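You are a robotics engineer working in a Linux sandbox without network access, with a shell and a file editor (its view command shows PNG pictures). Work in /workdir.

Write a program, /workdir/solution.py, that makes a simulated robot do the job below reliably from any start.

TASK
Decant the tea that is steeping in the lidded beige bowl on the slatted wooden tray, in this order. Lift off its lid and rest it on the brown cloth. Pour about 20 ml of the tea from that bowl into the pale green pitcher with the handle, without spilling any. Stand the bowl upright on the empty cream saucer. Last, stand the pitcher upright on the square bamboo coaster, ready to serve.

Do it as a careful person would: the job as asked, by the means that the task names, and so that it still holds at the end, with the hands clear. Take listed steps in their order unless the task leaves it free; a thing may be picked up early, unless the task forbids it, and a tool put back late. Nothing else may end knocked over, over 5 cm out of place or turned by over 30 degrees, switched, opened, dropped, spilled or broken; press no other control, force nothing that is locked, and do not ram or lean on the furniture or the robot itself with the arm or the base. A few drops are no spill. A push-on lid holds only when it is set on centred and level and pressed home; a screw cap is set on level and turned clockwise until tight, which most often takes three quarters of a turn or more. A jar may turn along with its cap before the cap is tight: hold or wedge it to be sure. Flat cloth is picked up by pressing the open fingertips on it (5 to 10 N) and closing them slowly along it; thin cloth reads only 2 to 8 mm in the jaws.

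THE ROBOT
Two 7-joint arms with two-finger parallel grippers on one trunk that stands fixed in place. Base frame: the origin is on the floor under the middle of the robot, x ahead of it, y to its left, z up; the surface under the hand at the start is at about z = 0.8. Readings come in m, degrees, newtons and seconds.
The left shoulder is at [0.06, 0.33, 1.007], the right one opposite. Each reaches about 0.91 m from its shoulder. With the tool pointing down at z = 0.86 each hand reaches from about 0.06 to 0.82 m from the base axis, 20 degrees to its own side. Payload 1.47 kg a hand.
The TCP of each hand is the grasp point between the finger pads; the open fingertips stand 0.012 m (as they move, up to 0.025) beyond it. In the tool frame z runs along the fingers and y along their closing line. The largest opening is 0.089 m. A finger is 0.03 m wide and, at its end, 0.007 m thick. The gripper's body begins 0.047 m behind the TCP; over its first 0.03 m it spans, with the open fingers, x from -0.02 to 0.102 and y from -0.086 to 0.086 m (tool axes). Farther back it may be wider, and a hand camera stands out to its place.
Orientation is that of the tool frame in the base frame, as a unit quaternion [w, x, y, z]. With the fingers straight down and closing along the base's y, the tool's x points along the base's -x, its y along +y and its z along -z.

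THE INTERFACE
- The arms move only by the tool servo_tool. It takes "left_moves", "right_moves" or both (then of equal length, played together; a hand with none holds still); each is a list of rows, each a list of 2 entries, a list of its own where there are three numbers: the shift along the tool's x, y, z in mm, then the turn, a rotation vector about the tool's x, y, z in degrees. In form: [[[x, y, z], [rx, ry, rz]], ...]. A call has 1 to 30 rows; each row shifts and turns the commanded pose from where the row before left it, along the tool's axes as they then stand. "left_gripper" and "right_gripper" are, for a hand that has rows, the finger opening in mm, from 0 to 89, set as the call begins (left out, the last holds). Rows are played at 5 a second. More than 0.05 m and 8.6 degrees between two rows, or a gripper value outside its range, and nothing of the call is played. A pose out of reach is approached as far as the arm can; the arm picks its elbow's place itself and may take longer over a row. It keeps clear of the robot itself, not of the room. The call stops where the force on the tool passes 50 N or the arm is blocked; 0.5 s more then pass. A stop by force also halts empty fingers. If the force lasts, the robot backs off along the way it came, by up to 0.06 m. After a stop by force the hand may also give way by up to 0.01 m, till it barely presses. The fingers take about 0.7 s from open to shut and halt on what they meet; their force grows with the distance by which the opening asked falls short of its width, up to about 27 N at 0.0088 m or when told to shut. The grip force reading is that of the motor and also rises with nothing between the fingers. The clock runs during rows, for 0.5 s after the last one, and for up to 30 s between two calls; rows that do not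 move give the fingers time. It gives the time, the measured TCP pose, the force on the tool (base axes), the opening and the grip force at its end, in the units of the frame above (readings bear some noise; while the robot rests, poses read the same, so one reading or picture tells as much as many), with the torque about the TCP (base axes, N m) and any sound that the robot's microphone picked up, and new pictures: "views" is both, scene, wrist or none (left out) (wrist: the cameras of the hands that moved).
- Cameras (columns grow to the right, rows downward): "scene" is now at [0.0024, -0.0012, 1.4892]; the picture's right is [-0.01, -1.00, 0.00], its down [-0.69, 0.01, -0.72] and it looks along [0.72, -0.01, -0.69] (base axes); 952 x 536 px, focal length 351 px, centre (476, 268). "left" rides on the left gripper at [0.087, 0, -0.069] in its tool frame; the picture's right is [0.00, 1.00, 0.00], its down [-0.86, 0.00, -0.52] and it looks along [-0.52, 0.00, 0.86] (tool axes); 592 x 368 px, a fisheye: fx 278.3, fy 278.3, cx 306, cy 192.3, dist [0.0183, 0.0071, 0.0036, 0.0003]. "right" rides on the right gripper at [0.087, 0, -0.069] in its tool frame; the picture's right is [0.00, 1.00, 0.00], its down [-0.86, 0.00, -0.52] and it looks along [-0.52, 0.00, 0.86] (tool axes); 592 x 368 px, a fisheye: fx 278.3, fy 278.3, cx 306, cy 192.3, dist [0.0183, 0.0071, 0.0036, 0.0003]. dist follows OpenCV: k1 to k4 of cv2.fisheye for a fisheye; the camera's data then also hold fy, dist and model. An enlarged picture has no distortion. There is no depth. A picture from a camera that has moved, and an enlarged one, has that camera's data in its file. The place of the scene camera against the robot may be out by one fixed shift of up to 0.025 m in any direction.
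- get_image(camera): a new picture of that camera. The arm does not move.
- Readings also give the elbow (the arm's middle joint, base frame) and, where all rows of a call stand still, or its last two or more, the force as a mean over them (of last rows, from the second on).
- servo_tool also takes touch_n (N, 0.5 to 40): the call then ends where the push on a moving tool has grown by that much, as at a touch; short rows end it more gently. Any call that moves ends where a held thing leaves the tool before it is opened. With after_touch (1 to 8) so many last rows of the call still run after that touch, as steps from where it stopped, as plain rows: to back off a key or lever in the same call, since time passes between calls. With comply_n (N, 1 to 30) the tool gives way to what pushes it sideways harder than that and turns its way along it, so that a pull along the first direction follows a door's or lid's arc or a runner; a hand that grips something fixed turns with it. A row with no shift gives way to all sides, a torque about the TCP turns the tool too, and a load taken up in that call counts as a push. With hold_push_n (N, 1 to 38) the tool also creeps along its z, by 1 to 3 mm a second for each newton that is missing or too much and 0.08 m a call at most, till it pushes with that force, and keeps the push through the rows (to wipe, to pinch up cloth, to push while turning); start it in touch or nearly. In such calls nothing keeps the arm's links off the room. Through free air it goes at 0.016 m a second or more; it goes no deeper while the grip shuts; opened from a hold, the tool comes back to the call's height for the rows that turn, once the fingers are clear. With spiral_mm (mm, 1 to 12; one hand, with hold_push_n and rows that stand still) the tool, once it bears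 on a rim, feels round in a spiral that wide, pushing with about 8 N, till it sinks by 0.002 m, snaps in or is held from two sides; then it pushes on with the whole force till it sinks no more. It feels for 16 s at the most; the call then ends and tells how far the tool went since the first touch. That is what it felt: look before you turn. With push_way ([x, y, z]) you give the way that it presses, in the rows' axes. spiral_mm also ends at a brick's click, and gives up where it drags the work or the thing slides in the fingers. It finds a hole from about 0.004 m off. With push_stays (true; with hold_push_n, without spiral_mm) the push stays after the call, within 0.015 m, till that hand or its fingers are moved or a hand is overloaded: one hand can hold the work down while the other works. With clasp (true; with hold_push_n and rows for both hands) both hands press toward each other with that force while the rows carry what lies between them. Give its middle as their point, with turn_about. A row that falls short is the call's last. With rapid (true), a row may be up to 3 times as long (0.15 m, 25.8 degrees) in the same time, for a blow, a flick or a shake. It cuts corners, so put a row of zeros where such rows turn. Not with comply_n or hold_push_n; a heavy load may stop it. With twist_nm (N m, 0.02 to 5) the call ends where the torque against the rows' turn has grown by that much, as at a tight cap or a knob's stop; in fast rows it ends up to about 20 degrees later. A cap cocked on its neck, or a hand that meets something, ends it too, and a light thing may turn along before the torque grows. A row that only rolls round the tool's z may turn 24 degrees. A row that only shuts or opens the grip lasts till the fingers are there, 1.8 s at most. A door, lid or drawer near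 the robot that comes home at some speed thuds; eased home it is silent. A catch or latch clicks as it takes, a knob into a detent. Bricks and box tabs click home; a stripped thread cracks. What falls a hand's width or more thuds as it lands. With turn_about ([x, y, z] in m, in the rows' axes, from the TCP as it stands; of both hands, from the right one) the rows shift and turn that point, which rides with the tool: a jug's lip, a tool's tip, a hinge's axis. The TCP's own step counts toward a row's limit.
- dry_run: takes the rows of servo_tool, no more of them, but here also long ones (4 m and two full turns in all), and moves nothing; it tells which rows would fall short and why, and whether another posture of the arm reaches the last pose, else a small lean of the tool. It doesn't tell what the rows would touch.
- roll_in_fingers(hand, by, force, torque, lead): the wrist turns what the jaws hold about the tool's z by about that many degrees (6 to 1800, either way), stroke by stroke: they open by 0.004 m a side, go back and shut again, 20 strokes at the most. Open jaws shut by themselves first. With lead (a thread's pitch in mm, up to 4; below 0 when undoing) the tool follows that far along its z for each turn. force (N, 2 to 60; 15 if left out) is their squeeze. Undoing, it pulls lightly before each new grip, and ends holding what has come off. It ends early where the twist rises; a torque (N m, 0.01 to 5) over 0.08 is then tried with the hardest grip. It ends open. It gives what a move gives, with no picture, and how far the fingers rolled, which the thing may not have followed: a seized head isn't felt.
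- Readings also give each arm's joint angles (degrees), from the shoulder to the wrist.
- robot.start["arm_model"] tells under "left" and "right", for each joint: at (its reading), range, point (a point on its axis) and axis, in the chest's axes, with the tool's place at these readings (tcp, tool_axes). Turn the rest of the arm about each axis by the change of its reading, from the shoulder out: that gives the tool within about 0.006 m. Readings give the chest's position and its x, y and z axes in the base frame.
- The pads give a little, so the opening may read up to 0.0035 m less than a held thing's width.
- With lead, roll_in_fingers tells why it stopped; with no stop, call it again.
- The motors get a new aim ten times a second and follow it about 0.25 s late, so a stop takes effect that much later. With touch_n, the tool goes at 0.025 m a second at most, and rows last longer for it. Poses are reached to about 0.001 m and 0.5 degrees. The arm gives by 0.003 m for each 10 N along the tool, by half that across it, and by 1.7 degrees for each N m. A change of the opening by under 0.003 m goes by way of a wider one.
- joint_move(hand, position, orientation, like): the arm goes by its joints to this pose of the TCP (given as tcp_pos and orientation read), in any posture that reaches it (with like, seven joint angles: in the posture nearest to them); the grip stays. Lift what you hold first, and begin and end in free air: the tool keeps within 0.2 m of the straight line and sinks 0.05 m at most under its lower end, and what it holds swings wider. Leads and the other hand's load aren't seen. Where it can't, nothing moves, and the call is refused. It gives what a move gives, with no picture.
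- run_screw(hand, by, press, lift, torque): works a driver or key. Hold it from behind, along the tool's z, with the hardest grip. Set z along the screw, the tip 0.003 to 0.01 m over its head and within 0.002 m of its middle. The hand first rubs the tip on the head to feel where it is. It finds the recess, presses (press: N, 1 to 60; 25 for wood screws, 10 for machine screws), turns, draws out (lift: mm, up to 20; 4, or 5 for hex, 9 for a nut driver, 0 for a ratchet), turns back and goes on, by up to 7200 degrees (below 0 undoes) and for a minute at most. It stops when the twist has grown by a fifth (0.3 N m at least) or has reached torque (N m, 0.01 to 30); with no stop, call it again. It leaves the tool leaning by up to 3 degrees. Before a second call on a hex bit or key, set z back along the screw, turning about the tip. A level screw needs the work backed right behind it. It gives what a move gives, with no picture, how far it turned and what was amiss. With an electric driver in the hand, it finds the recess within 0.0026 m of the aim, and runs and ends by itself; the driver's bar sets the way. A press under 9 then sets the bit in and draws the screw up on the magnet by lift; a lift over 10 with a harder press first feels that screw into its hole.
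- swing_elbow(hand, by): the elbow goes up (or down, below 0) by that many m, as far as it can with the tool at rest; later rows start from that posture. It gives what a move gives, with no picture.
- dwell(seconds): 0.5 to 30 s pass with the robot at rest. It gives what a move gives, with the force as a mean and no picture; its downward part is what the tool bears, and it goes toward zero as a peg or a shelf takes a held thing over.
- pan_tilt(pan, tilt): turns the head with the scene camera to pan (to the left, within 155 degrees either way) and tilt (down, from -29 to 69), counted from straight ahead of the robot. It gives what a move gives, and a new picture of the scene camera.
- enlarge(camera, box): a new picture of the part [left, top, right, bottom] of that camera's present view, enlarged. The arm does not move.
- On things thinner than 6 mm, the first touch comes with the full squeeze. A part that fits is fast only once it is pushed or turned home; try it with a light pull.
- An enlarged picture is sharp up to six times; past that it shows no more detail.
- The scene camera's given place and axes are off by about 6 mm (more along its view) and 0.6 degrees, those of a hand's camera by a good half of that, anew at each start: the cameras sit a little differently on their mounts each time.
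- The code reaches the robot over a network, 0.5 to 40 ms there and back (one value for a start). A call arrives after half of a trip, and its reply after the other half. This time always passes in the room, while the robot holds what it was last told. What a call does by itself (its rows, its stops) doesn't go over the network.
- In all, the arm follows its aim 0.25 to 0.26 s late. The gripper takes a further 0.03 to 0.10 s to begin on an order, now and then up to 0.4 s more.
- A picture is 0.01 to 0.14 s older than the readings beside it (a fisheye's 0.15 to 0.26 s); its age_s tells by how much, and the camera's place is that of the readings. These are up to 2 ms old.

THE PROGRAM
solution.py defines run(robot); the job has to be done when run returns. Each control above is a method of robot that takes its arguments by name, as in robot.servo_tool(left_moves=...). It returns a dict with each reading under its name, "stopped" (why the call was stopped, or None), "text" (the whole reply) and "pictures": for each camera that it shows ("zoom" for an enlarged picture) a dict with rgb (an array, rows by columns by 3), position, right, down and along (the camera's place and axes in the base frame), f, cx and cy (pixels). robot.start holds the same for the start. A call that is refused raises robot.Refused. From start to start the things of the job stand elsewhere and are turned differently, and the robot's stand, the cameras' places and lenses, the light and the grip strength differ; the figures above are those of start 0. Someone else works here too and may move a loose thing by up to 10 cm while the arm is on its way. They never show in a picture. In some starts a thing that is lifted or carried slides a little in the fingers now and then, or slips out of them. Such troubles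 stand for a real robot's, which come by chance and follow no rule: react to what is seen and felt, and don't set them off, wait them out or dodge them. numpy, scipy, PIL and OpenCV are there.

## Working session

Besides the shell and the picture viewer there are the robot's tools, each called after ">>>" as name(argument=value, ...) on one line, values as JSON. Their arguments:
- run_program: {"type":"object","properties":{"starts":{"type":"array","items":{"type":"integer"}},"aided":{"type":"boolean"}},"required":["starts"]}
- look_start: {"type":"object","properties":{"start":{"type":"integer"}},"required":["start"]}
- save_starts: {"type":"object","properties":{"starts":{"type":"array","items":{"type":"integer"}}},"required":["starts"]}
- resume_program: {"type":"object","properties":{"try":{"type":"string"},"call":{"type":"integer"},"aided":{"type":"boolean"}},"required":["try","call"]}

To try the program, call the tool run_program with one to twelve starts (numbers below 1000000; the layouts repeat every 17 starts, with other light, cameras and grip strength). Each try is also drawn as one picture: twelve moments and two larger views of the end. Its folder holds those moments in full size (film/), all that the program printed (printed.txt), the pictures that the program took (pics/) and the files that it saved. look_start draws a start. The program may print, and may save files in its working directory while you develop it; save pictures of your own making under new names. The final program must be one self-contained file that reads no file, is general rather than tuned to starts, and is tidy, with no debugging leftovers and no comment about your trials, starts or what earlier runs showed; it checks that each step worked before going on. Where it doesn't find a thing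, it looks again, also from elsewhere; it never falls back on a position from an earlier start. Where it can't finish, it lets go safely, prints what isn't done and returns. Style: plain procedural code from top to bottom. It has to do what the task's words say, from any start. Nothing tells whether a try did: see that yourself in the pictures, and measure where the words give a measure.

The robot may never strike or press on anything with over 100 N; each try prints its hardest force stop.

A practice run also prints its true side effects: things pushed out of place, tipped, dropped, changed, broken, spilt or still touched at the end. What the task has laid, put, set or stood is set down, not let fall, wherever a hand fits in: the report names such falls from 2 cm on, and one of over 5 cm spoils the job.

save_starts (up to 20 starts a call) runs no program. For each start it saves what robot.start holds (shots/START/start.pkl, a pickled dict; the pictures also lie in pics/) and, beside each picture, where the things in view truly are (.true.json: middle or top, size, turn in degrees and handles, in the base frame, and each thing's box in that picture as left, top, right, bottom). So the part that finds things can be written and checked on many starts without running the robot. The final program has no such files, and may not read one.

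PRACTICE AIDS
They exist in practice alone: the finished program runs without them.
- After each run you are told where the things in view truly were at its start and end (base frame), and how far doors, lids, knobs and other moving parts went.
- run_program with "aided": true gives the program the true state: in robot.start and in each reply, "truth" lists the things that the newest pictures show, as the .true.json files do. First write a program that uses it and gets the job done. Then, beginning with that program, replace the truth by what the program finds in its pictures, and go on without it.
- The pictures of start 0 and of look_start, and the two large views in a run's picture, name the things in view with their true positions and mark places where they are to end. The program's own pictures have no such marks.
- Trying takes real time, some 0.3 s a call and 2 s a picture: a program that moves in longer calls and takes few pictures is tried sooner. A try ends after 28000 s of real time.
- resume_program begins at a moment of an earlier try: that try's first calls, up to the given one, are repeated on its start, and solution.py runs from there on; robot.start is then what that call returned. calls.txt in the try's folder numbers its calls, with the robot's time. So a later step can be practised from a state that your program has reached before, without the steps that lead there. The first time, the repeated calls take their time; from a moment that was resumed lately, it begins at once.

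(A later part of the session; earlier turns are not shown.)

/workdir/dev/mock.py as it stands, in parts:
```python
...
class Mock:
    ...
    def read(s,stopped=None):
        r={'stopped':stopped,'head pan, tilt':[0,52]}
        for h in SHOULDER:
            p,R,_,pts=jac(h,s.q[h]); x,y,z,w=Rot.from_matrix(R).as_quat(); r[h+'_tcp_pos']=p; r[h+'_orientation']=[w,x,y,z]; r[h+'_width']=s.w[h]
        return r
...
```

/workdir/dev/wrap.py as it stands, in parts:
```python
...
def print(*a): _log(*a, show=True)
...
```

View /workdir/dev/m.png

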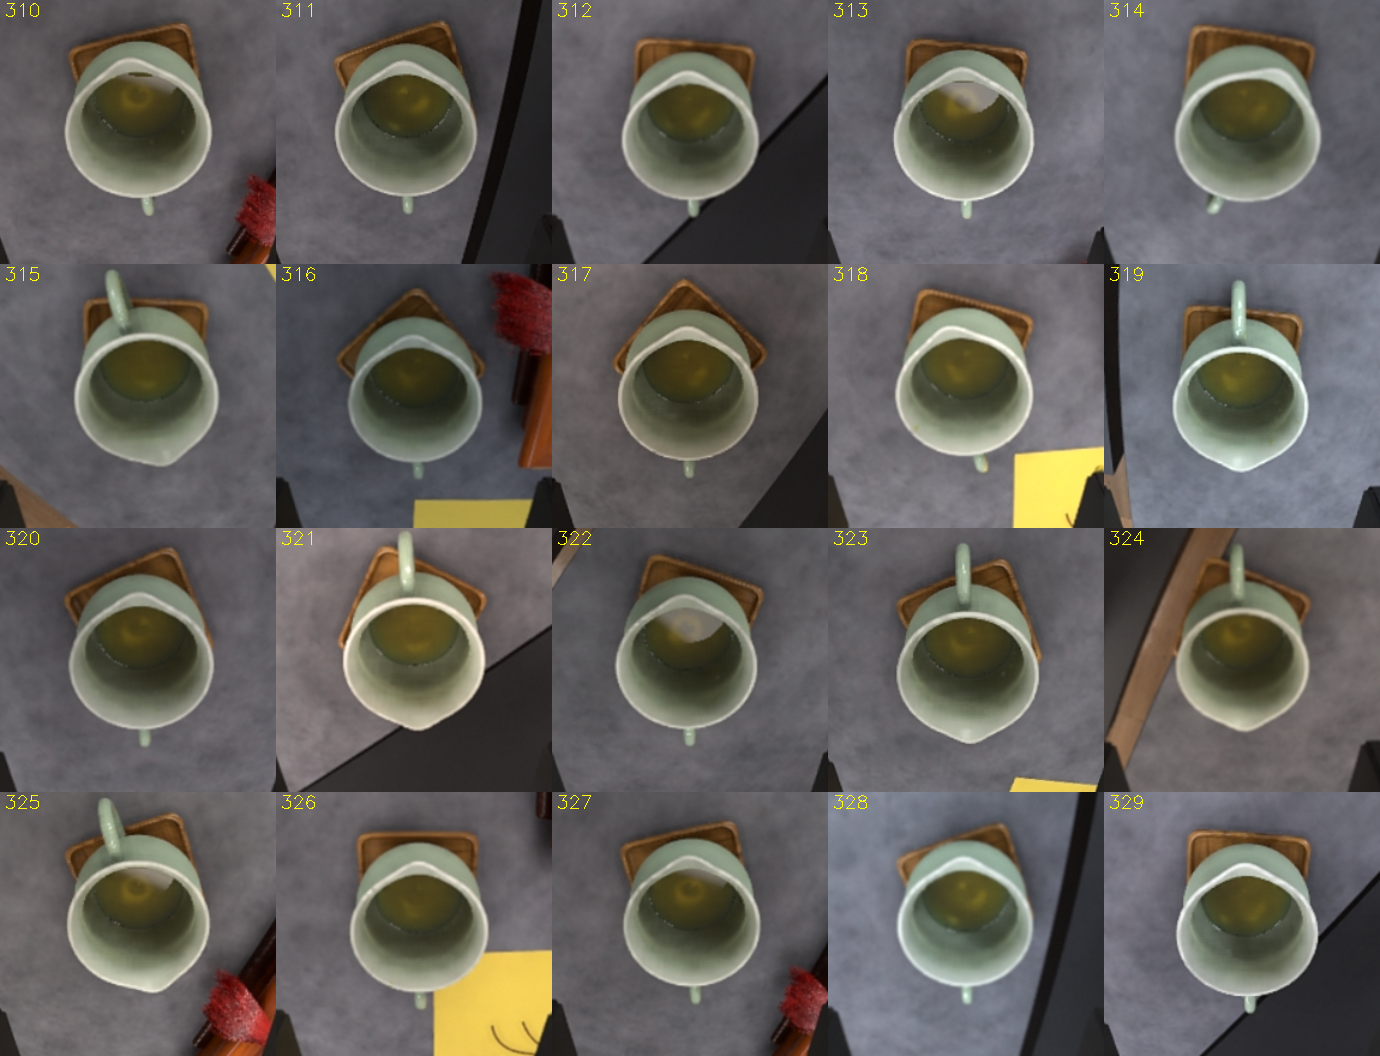

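>>> run_program(starts=[306,55,56,61,63,67,215,230])

```text
start 306: the program ran to its end; ended at 198 s after 108 calls; force stops 0; side effects: none; picture: runs/078_start306/film.png
truly, at the start (base frame, m): gaiwan lid middle [0.674, -0.177, 0.909], turned -90.0 degrees; tea cloth middle [0.563, 0.282, 0.803]; gaiwan bowl middle [0.674, -0.177, 0.878], turned -90.0 degrees; tea pitcher middle [0.37, -0.004, 0.837], turned 112.0 degrees; gaiwan saucer middle [0.756, -0.153, 0.857], turned -90.0 degrees; bamboo coaster middle [0.407, -0.232, 0.804], turned 33.0 degrees; third tassel lock tip middle [0.536, -0.176, 0.842], turned to 0.1 degrees (shut -80.0, open 80.0); second tassel lock tip middle [0.537, -0.169, 0.843], turned to 0.1 degrees (shut -80.0, open 80.0); fourth tassel lock tip middle [0.538, -0.184, 0.842], turned to 0.0 degrees (shut -80.0, open 80.0); fifth tassel lock tip middle [0.538, -0.191, 0.84], turned to 0.0 degrees (shut -80.0, open 80.0); first tassel lock tip middle [0.535, -0.161, 0.841], turned to 1.1 degrees (shut -80.0, open 80.0); fourth tassel lock middle [0.568, -0.187, 0.858], turned to -0.1 degrees (shut -80.0, open 80.0); third tassel lock middle [0.568, -0.182, 0.858], turned to -0.1 degrees (shut -80.0, open 80.0); fifth tassel lock middle [0.568, -0.191, 0.857], turned to -0.1 degrees (shut -80.0, open 80.0); second tassel lock middle [0.569, -0.178, 0.858], turned to -0.1 degrees (shut -80.0, open 80.0); first tassel lock middle [0.569, -0.173, 0.857], turned to -0.1 degrees (shut -80.0, open 80.0)
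truly, at the end (base frame, m): gaiwan lid middle [0.564, 0.282, 0.816], turned -53.0 degrees; tea cloth middle [0.563, 0.282, 0.803]; gaiwan bowl middle [0.758, -0.153, 0.882], turned -98.0 degrees; tea pitcher middle [0.403, -0.218, 0.841], turned 103.0 degrees; gaiwan saucer middle [0.756, -0.153, 0.857], turned -90.0 degrees; bamboo coaster middle [0.407, -0.232, 0.804], turned 33.0 degrees; fifth tassel lock middle [0.568, -0.191, 0.857], turned to -0.4 degrees (shut -80.0, open 80.0); fourth tassel lock middle [0.568, -0.187, 0.858], turned to -0.4 degrees (shut -80.0, open 80.0); third tassel lock middle [0.568, -0.182, 0.858], turned to -0.4 degrees (shut -80.0, open 80.0); tea scale tare button middle [0.502, 0.515, 0.819], slid to -0.0 (shut 0.0, open 0.002); second tassel lock middle [0.569, -0.178, 0.858], turned to -0.4 degrees (shut -80.0, open 80.0); tassel middle [0.595, -0.189, 0.858], turned to 0.2 degrees (shut -70.0, open 70.0); first tassel lock middle [0.569, -0.173, 0.857], turned to -0.4 degrees (shut -80.0, open 80.0); fifth tassel lock tip middle [0.538, -0.191, 0.841], turned to -0.0 degrees (shut -80.0, open 80.0); fourth tassel lock tip middle [0.538, -0.184, 0.842], turned to -0.0 degrees (shut -80.0, open 80.0); tea spoon middle [0.56, 0.43, 0.807], turned -4.0 degrees
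truly, parts that move: third tassel lock tip turns from -80 (shut) to 80 (open) degrees: 0.1 at the start, 0.1 to 0.3 on the way, 0.3 at the end; second tassel lock tip turns from -80 (shut) to 80 (open) degrees: 0.1 at the start, 0.1 to 0.2 on the way, 0.2 at the end; fourth tassel lock tip turns from -80 (shut) to 80 (open) degrees: 0 at the start, 0 to 0 on the way, -0 at the end; fifth tassel lock tip turns from -80 (shut) to 80 (open) degrees: 0 at the start, 0 to 0 on the way, -0 at the end; first tassel lock tip turns from -80 (shut) to 80 (open) degrees: 1.1 at the start, 1.1 to 1.4 on the way, 1.4 at the end; fourth tassel lock turns from -80 (shut) to 80 (open) degrees: -0.1 at the start, -0.4 to -0.1 on the way, -0.4 at the end; third tassel lock turns from -80 (shut) to 80 (open) degrees: -0.1 at the start, -0.4 to -0.1 on the way, -0.4 at the end; fifth tassel lock turns from -80 (shut) to 80 (open) degrees: -0.1 at the start, -0.4 to -0.1 on the way, -0.4 at the end
Poured 20 ml.
The tea is decanted and ready to serve.

start 55: the program ran to its end; ended at 233 s after 126 calls; force stops 0; side effects: none; picture: runs/078_start55/film.png
truly, at the start (base frame, m): gaiwan lid middle [0.674, -0.227, 0.909], turned -90.0 degrees; tea cloth middle [0.563, 0.232, 0.803]; gaiwan bowl middle [0.674, -0.227, 0.878], turned -90.0 degrees; tea pitcher middle [0.291, 0.133, 0.837], turned -107.0 degrees; gaiwan saucer middle [0.756, -0.203, 0.857], turned -90.0 degrees; bamboo coaster middle [0.426, -0.178, 0.804], turned 30.0 degrees; yellow paper sheet middle [0.585, -0.57, 0.8]; burgundy satin cord middle [0.592, -0.578, 0.802]
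truly, at the end (base frame, m): gaiwan lid middle [0.563, 0.235, 0.816], turned -86.0 degrees; tea cloth middle [0.563, 0.232, 0.803]; gaiwan bowl middle [0.757, -0.201, 0.882], turned -100.0 degrees; tea pitcher middle [0.432, -0.19, 0.841], turned -70.0 degrees; gaiwan saucer middle [0.756, -0.202, 0.857], turned -90.0 degrees; bamboo coaster middle [0.426, -0.178, 0.804], turned 30.0 degrees; fifth tassel lock middle [0.568, -0.241, 0.857], turned to -0.3 degrees (shut -80.0, open 80.0); fourth tassel lock middle [0.568, -0.237, 0.858], turned to -0.4 degrees (shut -80.0, open 80.0); third tassel lock middle [0.568, -0.232, 0.858], turned to -0.4 degrees (shut -80.0, open 80.0); second tassel lock middle [0.569, -0.228, 0.858], turned to -0.4 degrees (shut -80.0, open 80.0); tassel middle [0.595, -0.239, 0.858], turned to 0.2 degrees (shut -70.0, open 70.0); first tassel lock middle [0.569, -0.223, 0.857], turned to -0.3 degrees (shut -80.0, open 80.0); fifth tassel lock tip middle [0.538, -0.241, 0.841], turned to -0.0 degrees (shut -80.0, open 80.0); fourth tassel lock tip middle [0.538, -0.234, 0.842], turned to -0.0 degrees (shut -80.0, open 80.0); tea scale tare button middle [0.502, 0.465, 0.819], slid to -0.0 (shut 0.0, open 0.002); third tassel lock tip middle [0.536, -0.226, 0.842], turned to 0.2 degrees (shut -80.0, open 80.0)
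truly, parts that move: tea scale tare button slides from 0 (shut) to 2 (open) mm: -0 at the start, -0 to -0 on the way, -0 at the end; fifth tassel lock turns from -80 (shut) to 80 (open) degrees: -0.1 at the start, -0.3 to -0.1 on the way, -0.3 at the end; fourth tassel lock turns from -80 (shut) to 80 (open) degrees: -0.1 at the start, -0.4 to -0.1 on the way, -0.4 at the end; third tassel lock turns from -80 (shut) to 80 (open) degrees: -0.1 at the start, -0.4 to -0.1 on the way, -0.4 at the end; second tassel lock turns from -80 (shut) to 80 (open) degrees: -0.1 at the start, -0.4 to -0.1 on the way, -0.4 at the end; tassel turns from -70 (shut) to 70 (open) degrees: 0 at the start, 0 to 0.2 on the way, 0.2 at the end; first tassel lock turns from -80 (shut) to 80 (open) degrees: -0.1 at the start, -0.3 to -0.1 on the way, -0.3 at the end; fifth tassel lock tip turns from -80 (shut) to 80 (open) degrees: 0 at the start, 0 to 0 on the way, -0 at the end
rest_lid: the lid is not in the fingers
Poured 21 ml.
The tea is decanted and ready to serve.

start 56: the program ran to its end; ended at 190 s after 105 calls; force stops 0; side effects: none; picture: runs/078_start56/film.png
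truly, at the start (base frame, m): gaiwan lid middle [0.674, -0.176, 0.909], turned -90.0 degrees; tea cloth middle [0.563, 0.282, 0.803]; gaiwan bowl middle [0.674, -0.176, 0.878], turned -90.0 degrees; tea pitcher middle [0.458, -0.267, 0.837], turned 177.0 degrees; gaiwan saucer middle [0.756, -0.152, 0.857], turned -90.0 degrees; bamboo coaster middle [0.273, -0.329, 0.804], turned -156.0 degrees; tea cup middle [0.61, -0.005, 0.866], turned -90.0 degrees; first tassel lock tip middle [0.535, -0.161, 0.841], turned to 1.1 degrees (shut -80.0, open 80.0); second tassel lock tip middle [0.537, -0.169, 0.843], turned to 0.1 degrees (shut -80.0, open 80.0); third tassel lock tip middle [0.536, -0.176, 0.842], turned to 0.1 degrees (shut -80.0, open 80.0); tea cup middle [0.635, -0.111, 0.866], turned -90.0 degrees; first tassel lock middle [0.569, -0.173, 0.857], turned to -0.1 degrees (shut -80.0, open 80.0); second tassel lock middle [0.569, -0.177, 0.858], turned to -0.1 degrees (shut -80.0, open 80.0); green leaf middle [0.681, 0.027, 0.851], turned -90.0 degrees; third tassel lock middle [0.568, -0.182, 0.858], turned to -0.1 degrees (shut -80.0, open 80.0); fourth tassel lock tip middle [0.539, -0.183, 0.842], turned to 0.0 degrees (shut -80.0, open 80.0)
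truly, at the end (base frame, m): gaiwan lid middle [0.561, 0.285, 0.816], turned -53.0 degrees; tea cloth middle [0.563, 0.282, 0.803]; gaiwan bowl middle [0.757, -0.154, 0.882], turned -98.0 degrees; tea pitcher middle [0.271, -0.316, 0.841], turned 99.0 degrees; gaiwan saucer middle [0.756, -0.153, 0.857], turned -90.0 degrees; bamboo coaster middle [0.273, -0.329, 0.804], turned -156.0 degrees; fifth tassel lock middle [0.568, -0.191, 0.857], turned to -0.3 degrees (shut -80.0, open 80.0); fourth tassel lock middle [0.568, -0.187, 0.858], turned to -0.4 degrees (shut -80.0, open 80.0); third tassel lock middle [0.568, -0.182, 0.858], turned to -0.4 degrees (shut -80.0, open 80.0); tea scale tare button middle [0.502, 0.515, 0.819], slid to -0.0 (shut 0.0, open 0.002); second tassel lock middle [0.569, -0.177, 0.858], turned to -0.4 degrees (shut -80.0, open 80.0); tassel middle [0.595, -0.189, 0.858], turned to 0.2 degrees (shut -70.0, open 70.0); first tassel lock middle [0.569, -0.173, 0.857], turned to -0.3 degrees (shut -80.0, open 80.0); fifth tassel lock tip middle [0.538, -0.191, 0.841], turned to -0.0 degrees (shut -80.0, open 80.0); fourth tassel lock tip middle [0.538, -0.183, 0.842], turned to -0.0 degrees (shut -80.0, open 80.0); tea spoon middle [0.56, 0.43, 0.807], turned -4.0 degrees
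truly, parts that move: first tassel lock tip turns from -80 (shut) to 80 (open) degrees: 1.1 at the start, 1.1 to 1.4 on the way, 1.4 at the end; second tassel lock tip turns from -80 (shut) to 80 (open) degrees: 0.1 at the start, 0.1 to 0.2 on the way, 0.2 at the end; third tassel lock tip turns from -80 (shut) to 80 (open) degrees: 0.1 at the start, 0.1 to 0.3 on the way, 0.3 at the end; first tassel lock turns from -80 (shut) to 80 (open) degrees: -0.1 at the start, -0.3 to -0.1 on the way, -0.3 at the end; second tassel lock turns from -80 (shut) to 80 (open) degrees: -0.1 at the start, -0.4 to -0.1 on the way, -0.4 at the end; third tassel lock turns from -80 (shut) to 80 (open) degrees: -0.1 at the start, -0.4 to -0.1 on the way, -0.4 at the end; fourth tassel lock tip turns from -80 (shut) to 80 (open) degrees: 0 at the start, 0 to 0 on the way, -0 at the end; tea scale tare button slides from 0 (shut) to 2 (open) mm: -0 at the start, -0 to -0 on the way, -0 at the end
Poured 20 ml.
The tea is decanted and ready to serve.

start 61: the program ran to its end; ended at 229 s after 125 calls; force stops 0; side effects: none; picture: runs/078_start61/film.png
truly, at the start (base frame, m): gaiwan lid middle [0.674, -0.227, 0.909], turned -90.0 degrees; tea cloth middle [0.563, 0.232, 0.803]; gaiwan bowl middle [0.674, -0.227, 0.878], turned -90.0 degrees; tea pitcher middle [0.392, 0.028, 0.837], turned -98.0 degrees; gaiwan saucer middle [0.756, -0.203, 0.857], turned -90.0 degrees; bamboo coaster middle [0.472, -0.278, 0.804], turned 43.0 degrees; third tassel lock tip middle [0.536, -0.226, 0.842], turned to 0.1 degrees (shut -80.0, open 80.0); fourth tassel lock tip middle [0.538, -0.234, 0.842], turned to 0.0 degrees (shut -80.0, open 80.0); fifth tassel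 lock tip middle [0.538, -0.241, 0.84], turned to 0.0 degrees (shut -80.0, open 80.0); second tassel lock tip middle [0.537, -0.219, 0.843], turned to 0.1 degrees (shut -80.0, open 80.0); fourth tassel lock middle [0.568, -0.237, 0.858], turned to -0.1 degrees (shut -80.0, open 80.0); first tassel lock tip middle [0.535, -0.211, 0.841], turned to 1.1 degrees (shut -80.0, open 80.0); third tassel lock middle [0.568, -0.232, 0.858], turned to -0.1 degrees (shut -80.0, open 80.0); fifth tassel lock middle [0.568, -0.241, 0.857], turned to -0.1 degrees (shut -80.0, open 80.0); second tassel lock middle [0.569, -0.228, 0.858], turned to -0.1 degrees (shut -80.0, open 80.0); first tassel lock middle [0.569, -0.223, 0.857], turned to -0.1 degrees (shut -80.0, open 80.0)
truly, at the end (base frame, m): gaiwan lid middle [0.561, 0.232, 0.816], turned -53.0 degrees; tea cloth middle [0.563, 0.232, 0.803]; gaiwan bowl middle [0.758, -0.204, 0.882], turned -101.0 degrees; tea pitcher middle [0.471, -0.292, 0.841], turned -87.0 degrees; gaiwan saucer middle [0.756, -0.203, 0.857], turned -90.0 degrees; bamboo coaster middle [0.472, -0.278, 0.804], turned 43.0 degrees; fifth tassel lock middle [0.568, -0.241, 0.857], turned to -0.3 degrees (shut -80.0, open 80.0); fourth tassel lock middle [0.568, -0.237, 0.858], turned to -0.3 degrees (shut -80.0, open 80.0); third tassel lock middle [0.568, -0.232, 0.858], turned to -0.3 degrees (shut -80.0, open 80.0); second tassel lock middle [0.569, -0.228, 0.858], turned to -0.3 degrees (shut -80.0, open 80.0); tassel middle [0.595, -0.239, 0.858], turned to 0.2 degrees (shut -70.0, open 70.0); first tassel lock middle [0.569, -0.223, 0.857], turned to -0.3 degrees (shut -80.0, open 80.0); fifth tassel lock tip middle [0.538, -0.241, 0.841],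 turned to -0.0 degrees (shut -80.0, open 80.0); fourth tassel lock tip middle [0.538, -0.234, 0.842], turned to -0.0 degrees (shut -80.0, open 80.0); tea scale tare button middle [0.502, 0.465, 0.819], slid to -0.0 (shut 0.0, open 0.002); third tassel lock tip middle [0.536, -0.226, 0.842], turned to 0.2 degrees (shut -80.0, open 80.0)
truly, parts that move: third tassel lock tip turns from -80 (shut) to 80 (open) degrees: 0.1 at the start, 0.1 to 0.2 on the way, 0.2 at the end; fourth tassel lock tip turns from -80 (shut) to 80 (open) degrees: 0 at the start, 0 to 0 on the way, -0 at the end; fifth tassel lock tip turns from -80 (shut) to 80 (open) degrees: 0 at the start, 0 to 0 on the way, -0 at the end; second tassel lock tip turns from -80 (shut) to 80 (open) degrees: 0.1 at the start, 0.1 to 0.2 on the way, 0.2 at the end; fourth tassel lock turns from -80 (shut) to 80 (open) degrees: -0.1 at the start, -0.3 to -0.1 on the way, -0.3 at the end; first tassel lock tip turns from -80 (shut) to 80 (open) degrees: 1.1 at the start, 1.1 to 1.3 on the way, 1.3 at the end; third tassel lock turns from -80 (shut) to 80 (open) degrees: -0.1 at the start, -0.3 to -0.1 on the way, -0.3 at the end; fifth tassel lock turns from -80 (shut) to 80 (open) degrees: -0.1 at the start, -0.3 to -0.1 on the way, -0.3 at the end
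Poured 20 ml.
stand_pitcher: the pitcher has slid down or met something
The tea is decanted and ready to serve.

start 63: the program ran to its end; ended at 211 s after 108 calls; force stops 0; side effects: none; picture: runs/078_start63/film.png
truly, at the start (base frame, m): gaiwan lid middle [0.674, -0.226, 0.909], turned -90.0 degrees; tea cloth middle [0.563, 0.232, 0.803]; gaiwan bowl middle [0.674, -0.226, 0.878], turned -90.0 degrees; tea pitcher middle [0.315, 0.162, 0.837], turned -42.0 degrees; gaiwan saucer middle [0.756, -0.202, 0.857], turned -90.0 degrees; bamboo coaster middle [0.441, -0.324, 0.804], turned 161.0 degrees; third tassel lock tip middle [0.536, -0.226, 0.842], turned to 0.1 degrees (shut -80.0, open 80.0); second tassel lock tip middle [0.537, -0.219, 0.843], turned to 0.1 degrees (shut -80.0, open 80.0); first tassel lock tip middle [0.535, -0.211, 0.841], turned to 1.1 degrees (shut -80.0, open 80.0); fourth tassel lock tip middle [0.539, -0.233, 0.842], turned to 0.0 degrees (shut -80.0, open 80.0); fifth tassel lock tip middle [0.538, -0.241, 0.84], turned to 0.0 degrees (shut -80.0, open 80.0); third tassel lock middle [0.568, -0.232, 0.858], turned to -0.1 degrees (shut -80.0, open 80.0); second tassel lock middle [0.569, -0.227, 0.858], turned to -0.1 degrees (shut -80.0, open 80.0); fifth tassel lock middle [0.568, -0.241, 0.857], turned to -0.1 degrees (shut -80.0, open 80.0); first tassel lock middle [0.569, -0.223, 0.857], turned to -0.1 degrees (shut -80.0, open 80.0); tea cup middle [0.61, -0.055, 0.866], turned -90.0 degrees
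truly, at the end (base frame, m): gaiwan lid middle [0.563, 0.235, 0.816], turned -51.0 degrees; tea cloth middle [0.563, 0.232, 0.803]; gaiwan bowl middle [0.756, -0.203, 0.882], turned -103.0 degrees; tea pitcher middle [0.443, -0.335, 0.841], turned -83.0 degrees; gaiwan saucer middle [0.757, -0.203, 0.857], turned -91.0 degrees; bamboo coaster middle [0.441, -0.324, 0.804], turned 161.0 degrees; fifth tassel lock middle [0.568, -0.241, 0.857], turned to -0.5 degrees (shut -80.0, open 80.0); fourth tassel lock middle [0.568, -0.237, 0.858], turned to -0.5 degrees (shut -80.0, open 80.0); third tassel lock middle [0.568, -0.232, 0.858], turned to -0.5 degrees (shut -80.0, open 80.0); second tassel lock middle [0.569, -0.227, 0.858], turned to -0.5 degrees (shut -80.0, open 80.0); first tassel lock middle [0.569, -0.223, 0.857], turned to -0.5 degrees (shut -80.0, open 80.0); tassel middle [0.595, -0.239, 0.858], turned to 0.3 degrees (shut -70.0, open 70.0); fifth tassel lock tip middle [0.538, -0.241, 0.841], turned to -0.0 degrees (shut -80.0, open 80.0); fourth tassel lock tip middle [0.538, -0.233, 0.842], turned to -0.0 degrees (shut -80.0, open 80.0); tea scale tare button middle [0.502, 0.465, 0.819], slid to -0.0 (shut 0.0, open 0.002); third tassel lock tip middle [0.536, -0.226, 0.842], turned to 0.3 degrees (shut -80.0, open 80.0)
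truly, parts that move: third tassel lock tip turns from -80 (shut) to 80 (open) degrees: 0.1 at the start, 0.1 to 0.3 on the way, 0.3 at the end; second tassel lock tip turns from -80 (shut) to 80 (open) degrees: 0.1 at the start, 0.1 to 0.2 on the way, 0.2 at the end; first tassel lock tip turns from -80 (shut) to 80 (open) degrees: 1.1 at the start, 1.1 to 1.4 on the way, 1.4 at the end; fourth tassel lock tip turns from -80 (shut) to 80 (open) degrees: 0 at the start, 0 to 0 on the way, -0 at the end; fifth tassel lock tip turns from -80 (shut) to 80 (open) degrees: 0 at the start, 0 to 0 on the way, -0 at the end; third tassel lock turns from -80 (shut) to 80 (open) degrees: -0.1 at the start, -0.5 to -0.1 on the way, -0.5 at the end; second tassel lock turns from -80 (shut) to 80 (open) degrees: -0.1 at the start, -0.5 to -0.1 on the way, -0.5 at the end; fifth tassel lock turns from -80 (shut) to 80 (open) degrees: -0.1 at the start, -0.5 to -0.1 on the way, -0.5 at the end
Poured 21 ml.
The tea is decanted and ready to serve.

start 67: the program ran to its end; ended at 228 s after 122 calls; force stops 0; side effects: none; picture: runs/078_start67/film.png
truly, at the start (base frame, m): gaiwan lid middle [0.674, -0.177, 0.909], turned -90.0 degrees; tea cloth middle [0.563, 0.282, 0.803]; gaiwan bowl middle [0.674, -0.177, 0.878], turned -90.0 degrees; tea pitcher middle [0.356, 0.202, 0.837], turned -109.0 degrees; gaiwan saucer middle [0.756, -0.153, 0.857], turned -90.0 degrees; bamboo coaster middle [0.298, -0.08, 0.804], turned 23.0 degrees; filigree pendant middle [0.542, -0.526, 0.801], turned -52.0 degrees; yellow paper sheet middle [0.585, -0.52, 0.8]; burgundy satin cord middle [0.592, -0.528, 0.802]; tea cup middle [0.61, -0.005, 0.866],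 turned -90.0 degrees; tea drawer middle [0.418, 0.3, 0.694], slid to 0.0 (shut 0.0, open 0.32); knotting board middle [0.6, -0.795, 0.811], turned -90.0 degrees
truly, at the end (base frame, m): gaiwan lid middle [0.565, 0.282, 0.816], turned -77.0 degrees; tea cloth middle [0.563, 0.282, 0.803]; gaiwan bowl middle [0.755, -0.152, 0.882], turned -97.0 degrees; tea pitcher middle [0.307, -0.088, 0.841], turned -43.0 degrees; gaiwan saucer middle [0.756, -0.153, 0.857], turned -90.0 degrees; bamboo coaster middle [0.298, -0.08, 0.804], turned 23.0 degrees; fifth tassel lock middle [0.568, -0.191, 0.857], turned to -0.4 degrees (shut -80.0, open 80.0); fourth tassel lock middle [0.568, -0.187, 0.858], turned to -0.4 degrees (shut -80.0, open 80.0); third tassel lock middle [0.568, -0.182, 0.858], turned to -0.4 degrees (shut -80.0, open 80.0); tea scale tare button middle [0.502, 0.515, 0.819], slid to -0.0 (shut 0.0, open 0.002); second tassel lock middle [0.569, -0.178, 0.858], turned to -0.4 degrees (shut -80.0, open 80.0); tassel middle [0.595, -0.189, 0.858], turned to 0.2 degrees (shut -70.0, open 70.0); first tassel lock middle [0.569, -0.173, 0.857], turned to -0.4 degrees (shut -80.0, open 80.0); fifth tassel lock tip middle [0.538, -0.191, 0.841], turned to -0.0 degrees (shut -80.0, open 80.0); fourth tassel lock tip middle [0.538, -0.184, 0.842], turned to -0.1 degrees (shut -80.0, open 80.0); tea spoon middle [0.56, 0.43, 0.807], turned -4.0 degrees
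truly, parts that move: tea drawer slides from 0 (shut) to 320 (open) mm: 0 at the start, 0 to 0 on the way, 0 at the end; tea scale tare button slides from 0 (shut) to 2 (open) mm: -0 at the start, -0 to -0 on the way, -0 at the end; fifth tassel lock turns from -80 (shut) to 80 (open) degrees: -0.1 at the start, -0.4 to -0.1 on the way, -0.4 at the end; fourth tassel lock turns from -80 (shut) to 80 (open) degrees: -0.1 at the start, -0.4 to -0.1 on the way, -0.4 at the end; third tassel lock turns from -80 (shut) to 80 (open) degrees: -0.1 at the start, -0.4 to -0.1 on the way, -0.4 at the end; second tassel lock turns from -80 (shut) to 80 (open) degrees: -0.1 at the start, -0.4 to -0.1 on the way, -0.4 at the end; tassel turns from -70 (shut) to 70 (open) degrees: 0 at the start, 0 to 0.2 on the way, 0.2 at the end; first tassel lock turns from -80 (shut) to 80 (open) degrees: -0.1 at the start, -0.4 to -0.1 on the way, -0.4 at the end
rest_lid: the lid is not in the fingers
Poured 21 ml.
The tea is decanted and ready to serve.

start 215: the program ran to its end; ended at 189 s after 105 calls; force stops 0; side effects: none; picture: runs/078_start215/film.png
truly, at the start (base frame, m): gaiwan lid middle [0.674, -0.177, 0.909], turned -90.0 degrees; tea cloth middle [0.563, 0.282, 0.803]; gaiwan bowl middle [0.674, -0.177, 0.878], turned -90.0 degrees; tea pitcher middle [0.444, -0.098, 0.837], turned 175.0 degrees; gaiwan saucer middle [0.756, -0.153, 0.857], turned -90.0 degrees; bamboo coaster middle [0.326, -0.238, 0.804], turned 73.0 degrees; fifth tassel lock tip middle [0.538, -0.191, 0.84], turned to 0.0 degrees (shut -80.0, open 80.0); fourth tassel lock tip middle [0.538, -0.184, 0.842], turned to 0.0 degrees (shut -80.0, open 80.0); third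 tassel lock tip middle [0.536, -0.176, 0.842], turned to 0.1 degrees (shut -80.0, open 80.0); fifth tassel lock middle [0.568, -0.191, 0.857], turned to -0.1 degrees (shut -80.0, open 80.0); fourth tassel lock middle [0.568, -0.187, 0.858], turned to -0.1 degrees (shut -80.0, open 80.0); second tassel lock tip middle [0.537, -0.169, 0.843], turned to 0.1 degrees (shut -80.0, open 80.0); third tassel lock middle [0.568, -0.182, 0.858], turned to -0.1 degrees (shut -80.0, open 80.0); second tassel lock middle [0.569, -0.178, 0.858], turned to -0.1 degrees (shut -80.0, open 80.0); first tassel lock tip middle [0.535, -0.161, 0.841], turned to 1.1 degrees (shut -80.0, open 80.0); first tassel lock middle [0.569, -0.173, 0.857], turned to -0.1 degrees (shut -80.0, open 80.0)
truly, at the end (base frame, m): gaiwan lid middle [0.564, 0.286, 0.816], turned -53.0 degrees; tea cloth middle [0.563, 0.282, 0.803]; gaiwan bowl middle [0.757, -0.153, 0.882], turned -95.0 degrees; tea pitcher middle [0.319, -0.226, 0.841], turned 115.0 degrees; gaiwan saucer middle [0.756, -0.153, 0.857], turned -88.0 degrees; bamboo coaster middle [0.326, -0.238, 0.804], turned 73.0 degrees; fifth tassel lock middle [0.568, -0.191, 0.857], turned to -0.5 degrees (shut -80.0, open 80.0); fourth tassel lock middle [0.568, -0.187, 0.858], turned to -0.5 degrees (shut -80.0, open 80.0); third tassel lock middle [0.568, -0.182, 0.858], turned to -0.5 degrees (shut -80.0, open 80.0); tea scale tare button middle [0.502, 0.515, 0.819], slid to -0.0 (shut 0.0, open 0.002); second tassel lock middle [0.569, -0.178, 0.858], turned to -0.5 degrees (shut -80.0, open 80.0); tassel middle [0.595, -0.189, 0.858], turned to 0.3 degrees (shut -70.0, open 70.0); first tassel lock middle [0.569, -0.173, 0.857], turned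 to -0.5 degrees (shut -80.0, open 80.0); fifth tassel lock tip middle [0.538, -0.191, 0.841], turned to -0.0 degrees (shut -80.0, open 80.0); fourth tassel lock tip middle [0.538, -0.184, 0.842], turned to -0.0 degrees (shut -80.0, open 80.0); tea spoon middle [0.56, 0.43, 0.807], turned -4.0 degrees
truly, parts that move: fifth tassel lock tip turns from -80 (shut) to 80 (open) degrees: 0 at the start, 0 to 0 on the way, -0 at the end; fourth tassel lock tip turns from -80 (shut) to 80 (open) degrees: 0 at the start, 0 to 0 on the way, -0 at the end; third tassel lock tip turns from -80 (shut) to 80 (open) degrees: 0.1 at the start, 0.1 to 0.3 on the way, 0.3 at the end; fifth tassel lock turns from -80 (shut) to 80 (open) degrees: -0.1 at the start, -0.5 to -0.1 on the way, -0.5 at the end; fourth tassel lock turns from -80 (shut) to 80 (open) degrees: -0.1 at the start, -0.5 to -0.1 on the way, -0.5 at the end; second tassel lock tip turns from -80 (shut) to 80 (open) degrees: 0.1 at the start, 0.1 to 0.2 on the way, 0.2 at the end; third tassel lock turns from -80 (shut) to 80 (open) degrees: -0.1 at the start, -0.5 to -0.1 on the way, -0.5 at the end; second tassel lock turns from -80 (shut) to 80 (open) degrees: -0.1 at the start, -0.5 to -0.1 on the way, -0.5 at the end
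Poured 21 ml.
The tea is decanted and ready to serve.

start 230: the program ran to its end; ended at 200 s after 113 calls; force stops 0; side effects: none; picture: runs/078_start230/film.png
truly, at the start (base frame, m): gaiwan lid middle [0.724, -0.226, 0.909], turned -90.0 degrees; tea cloth middle [0.613, 0.232, 0.803]; gaiwan bowl middle [0.724, -0.226, 0.878], turned -90.0 degrees; tea pitcher middle [0.424, -0.274, 0.837], turned 88.0 degrees; gaiwan saucer middle [0.806, -0.202, 0.857], turned -90.0 degrees; bamboo coaster middle [0.421, -0.574, 0.804], turned -130.0 degrees
truly, at the end (base frame, m): gaiwan lid middle [0.615, 0.235, 0.816], turned -55.0 degrees; tea cloth middle [0.613, 0.232, 0.803]; gaiwan bowl middle [0.808, -0.204, 0.882], turned -102.0 degrees; tea pitcher middle [0.428, -0.563, 0.841], turned 63.0 degrees; gaiwan saucer middle [0.808, -0.203, 0.857], turned -91.0 degrees; bamboo coaster middle [0.421, -0.574, 0.804], turned -131.0 degrees; fifth tassel lock middle [0.618, -0.241, 0.857], turned to -0.5 degrees (shut -80.0, open 80.0); fourth tassel lock middle [0.618, -0.237, 0.858], turned to -0.5 degrees (shut -80.0, open 80.0); third tassel lock middle [0.618, -0.232, 0.858], turned to -0.5 degrees (shut -80.0, open 80.0); tea scale tare button middle [0.552, 0.465, 0.819], slid to -0.0 (shut 0.0, open 0.002); second tassel lock middle [0.619, -0.227, 0.858], turned to -0.5 degrees (shut -80.0, open 80.0); fifth tassel lock tip middle [0.588, -0.241, 0.841], turned to -0.0 degrees (shut -80.0, open 80.0); fourth tassel lock tip middle [0.588, -0.233, 0.842], turned to -0.0 degrees (shut -80.0, open 80.0); first tassel lock middle [0.619, -0.223, 0.857], turned to -0.5 degrees (shut -80.0, open 80.0); third tassel lock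 tip middle [0.586, -0.226, 0.842], turned to 0.2 degrees (shut -80.0, open 80.0); tassel middle [0.645, -0.239, 0.858], turned to 0.3 degrees (shut -70.0, open 70.0)
truly, parts that move: tea scale tare button slides from 0 (shut) to 2 (open) mm: -0 at the start, -0 to -0 on the way, -0 at the end; fifth tassel lock turns from -80 (shut) to 80 (open) degrees: -0.1 at the start, -0.5 to -0.1 on the way, -0.5 at the end; third tassel lock turns from -80 (shut) to 80 (open) degrees: -0.1 at the start, -0.5 to -0.1 on the way, -0.5 at the end; second tassel lock turns from -80 (shut) to 80 (open) degrees: -0.1 at the start, -0.5 to -0.1 on the way, -0.5 at the end; fifth tassel lock tip turns from -80 (shut) to 80 (open) degrees: 0 at the start, 0 to 0 on the way, -0 at the end; fourth tassel lock tip turns from -80 (shut) to 80 (open) degrees: 0 at the start, 0 to 0 on the way, -0 at the end; first tassel lock turns from -80 (shut) to 80 (open) degrees: -0.1 at the start, -0.5 to -0.1 on the way, -0.5 at the end; third tassel lock tip turns from -80 (shut) to 80 (open) degrees: 0.1 at the start, 0.1 to 0.2 on the way, 0.2 at the end
Poured 23 ml.
The tea is decanted and ready to serve.
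```

```bash
cd /workdir && cmp solution.py dev/final_076.py && echo same && wc -l solution.py && python -c "import ast;ast.parse(open('solution.py').read());print('parses')"
```

```text
same
1081 solution.py
parses
```

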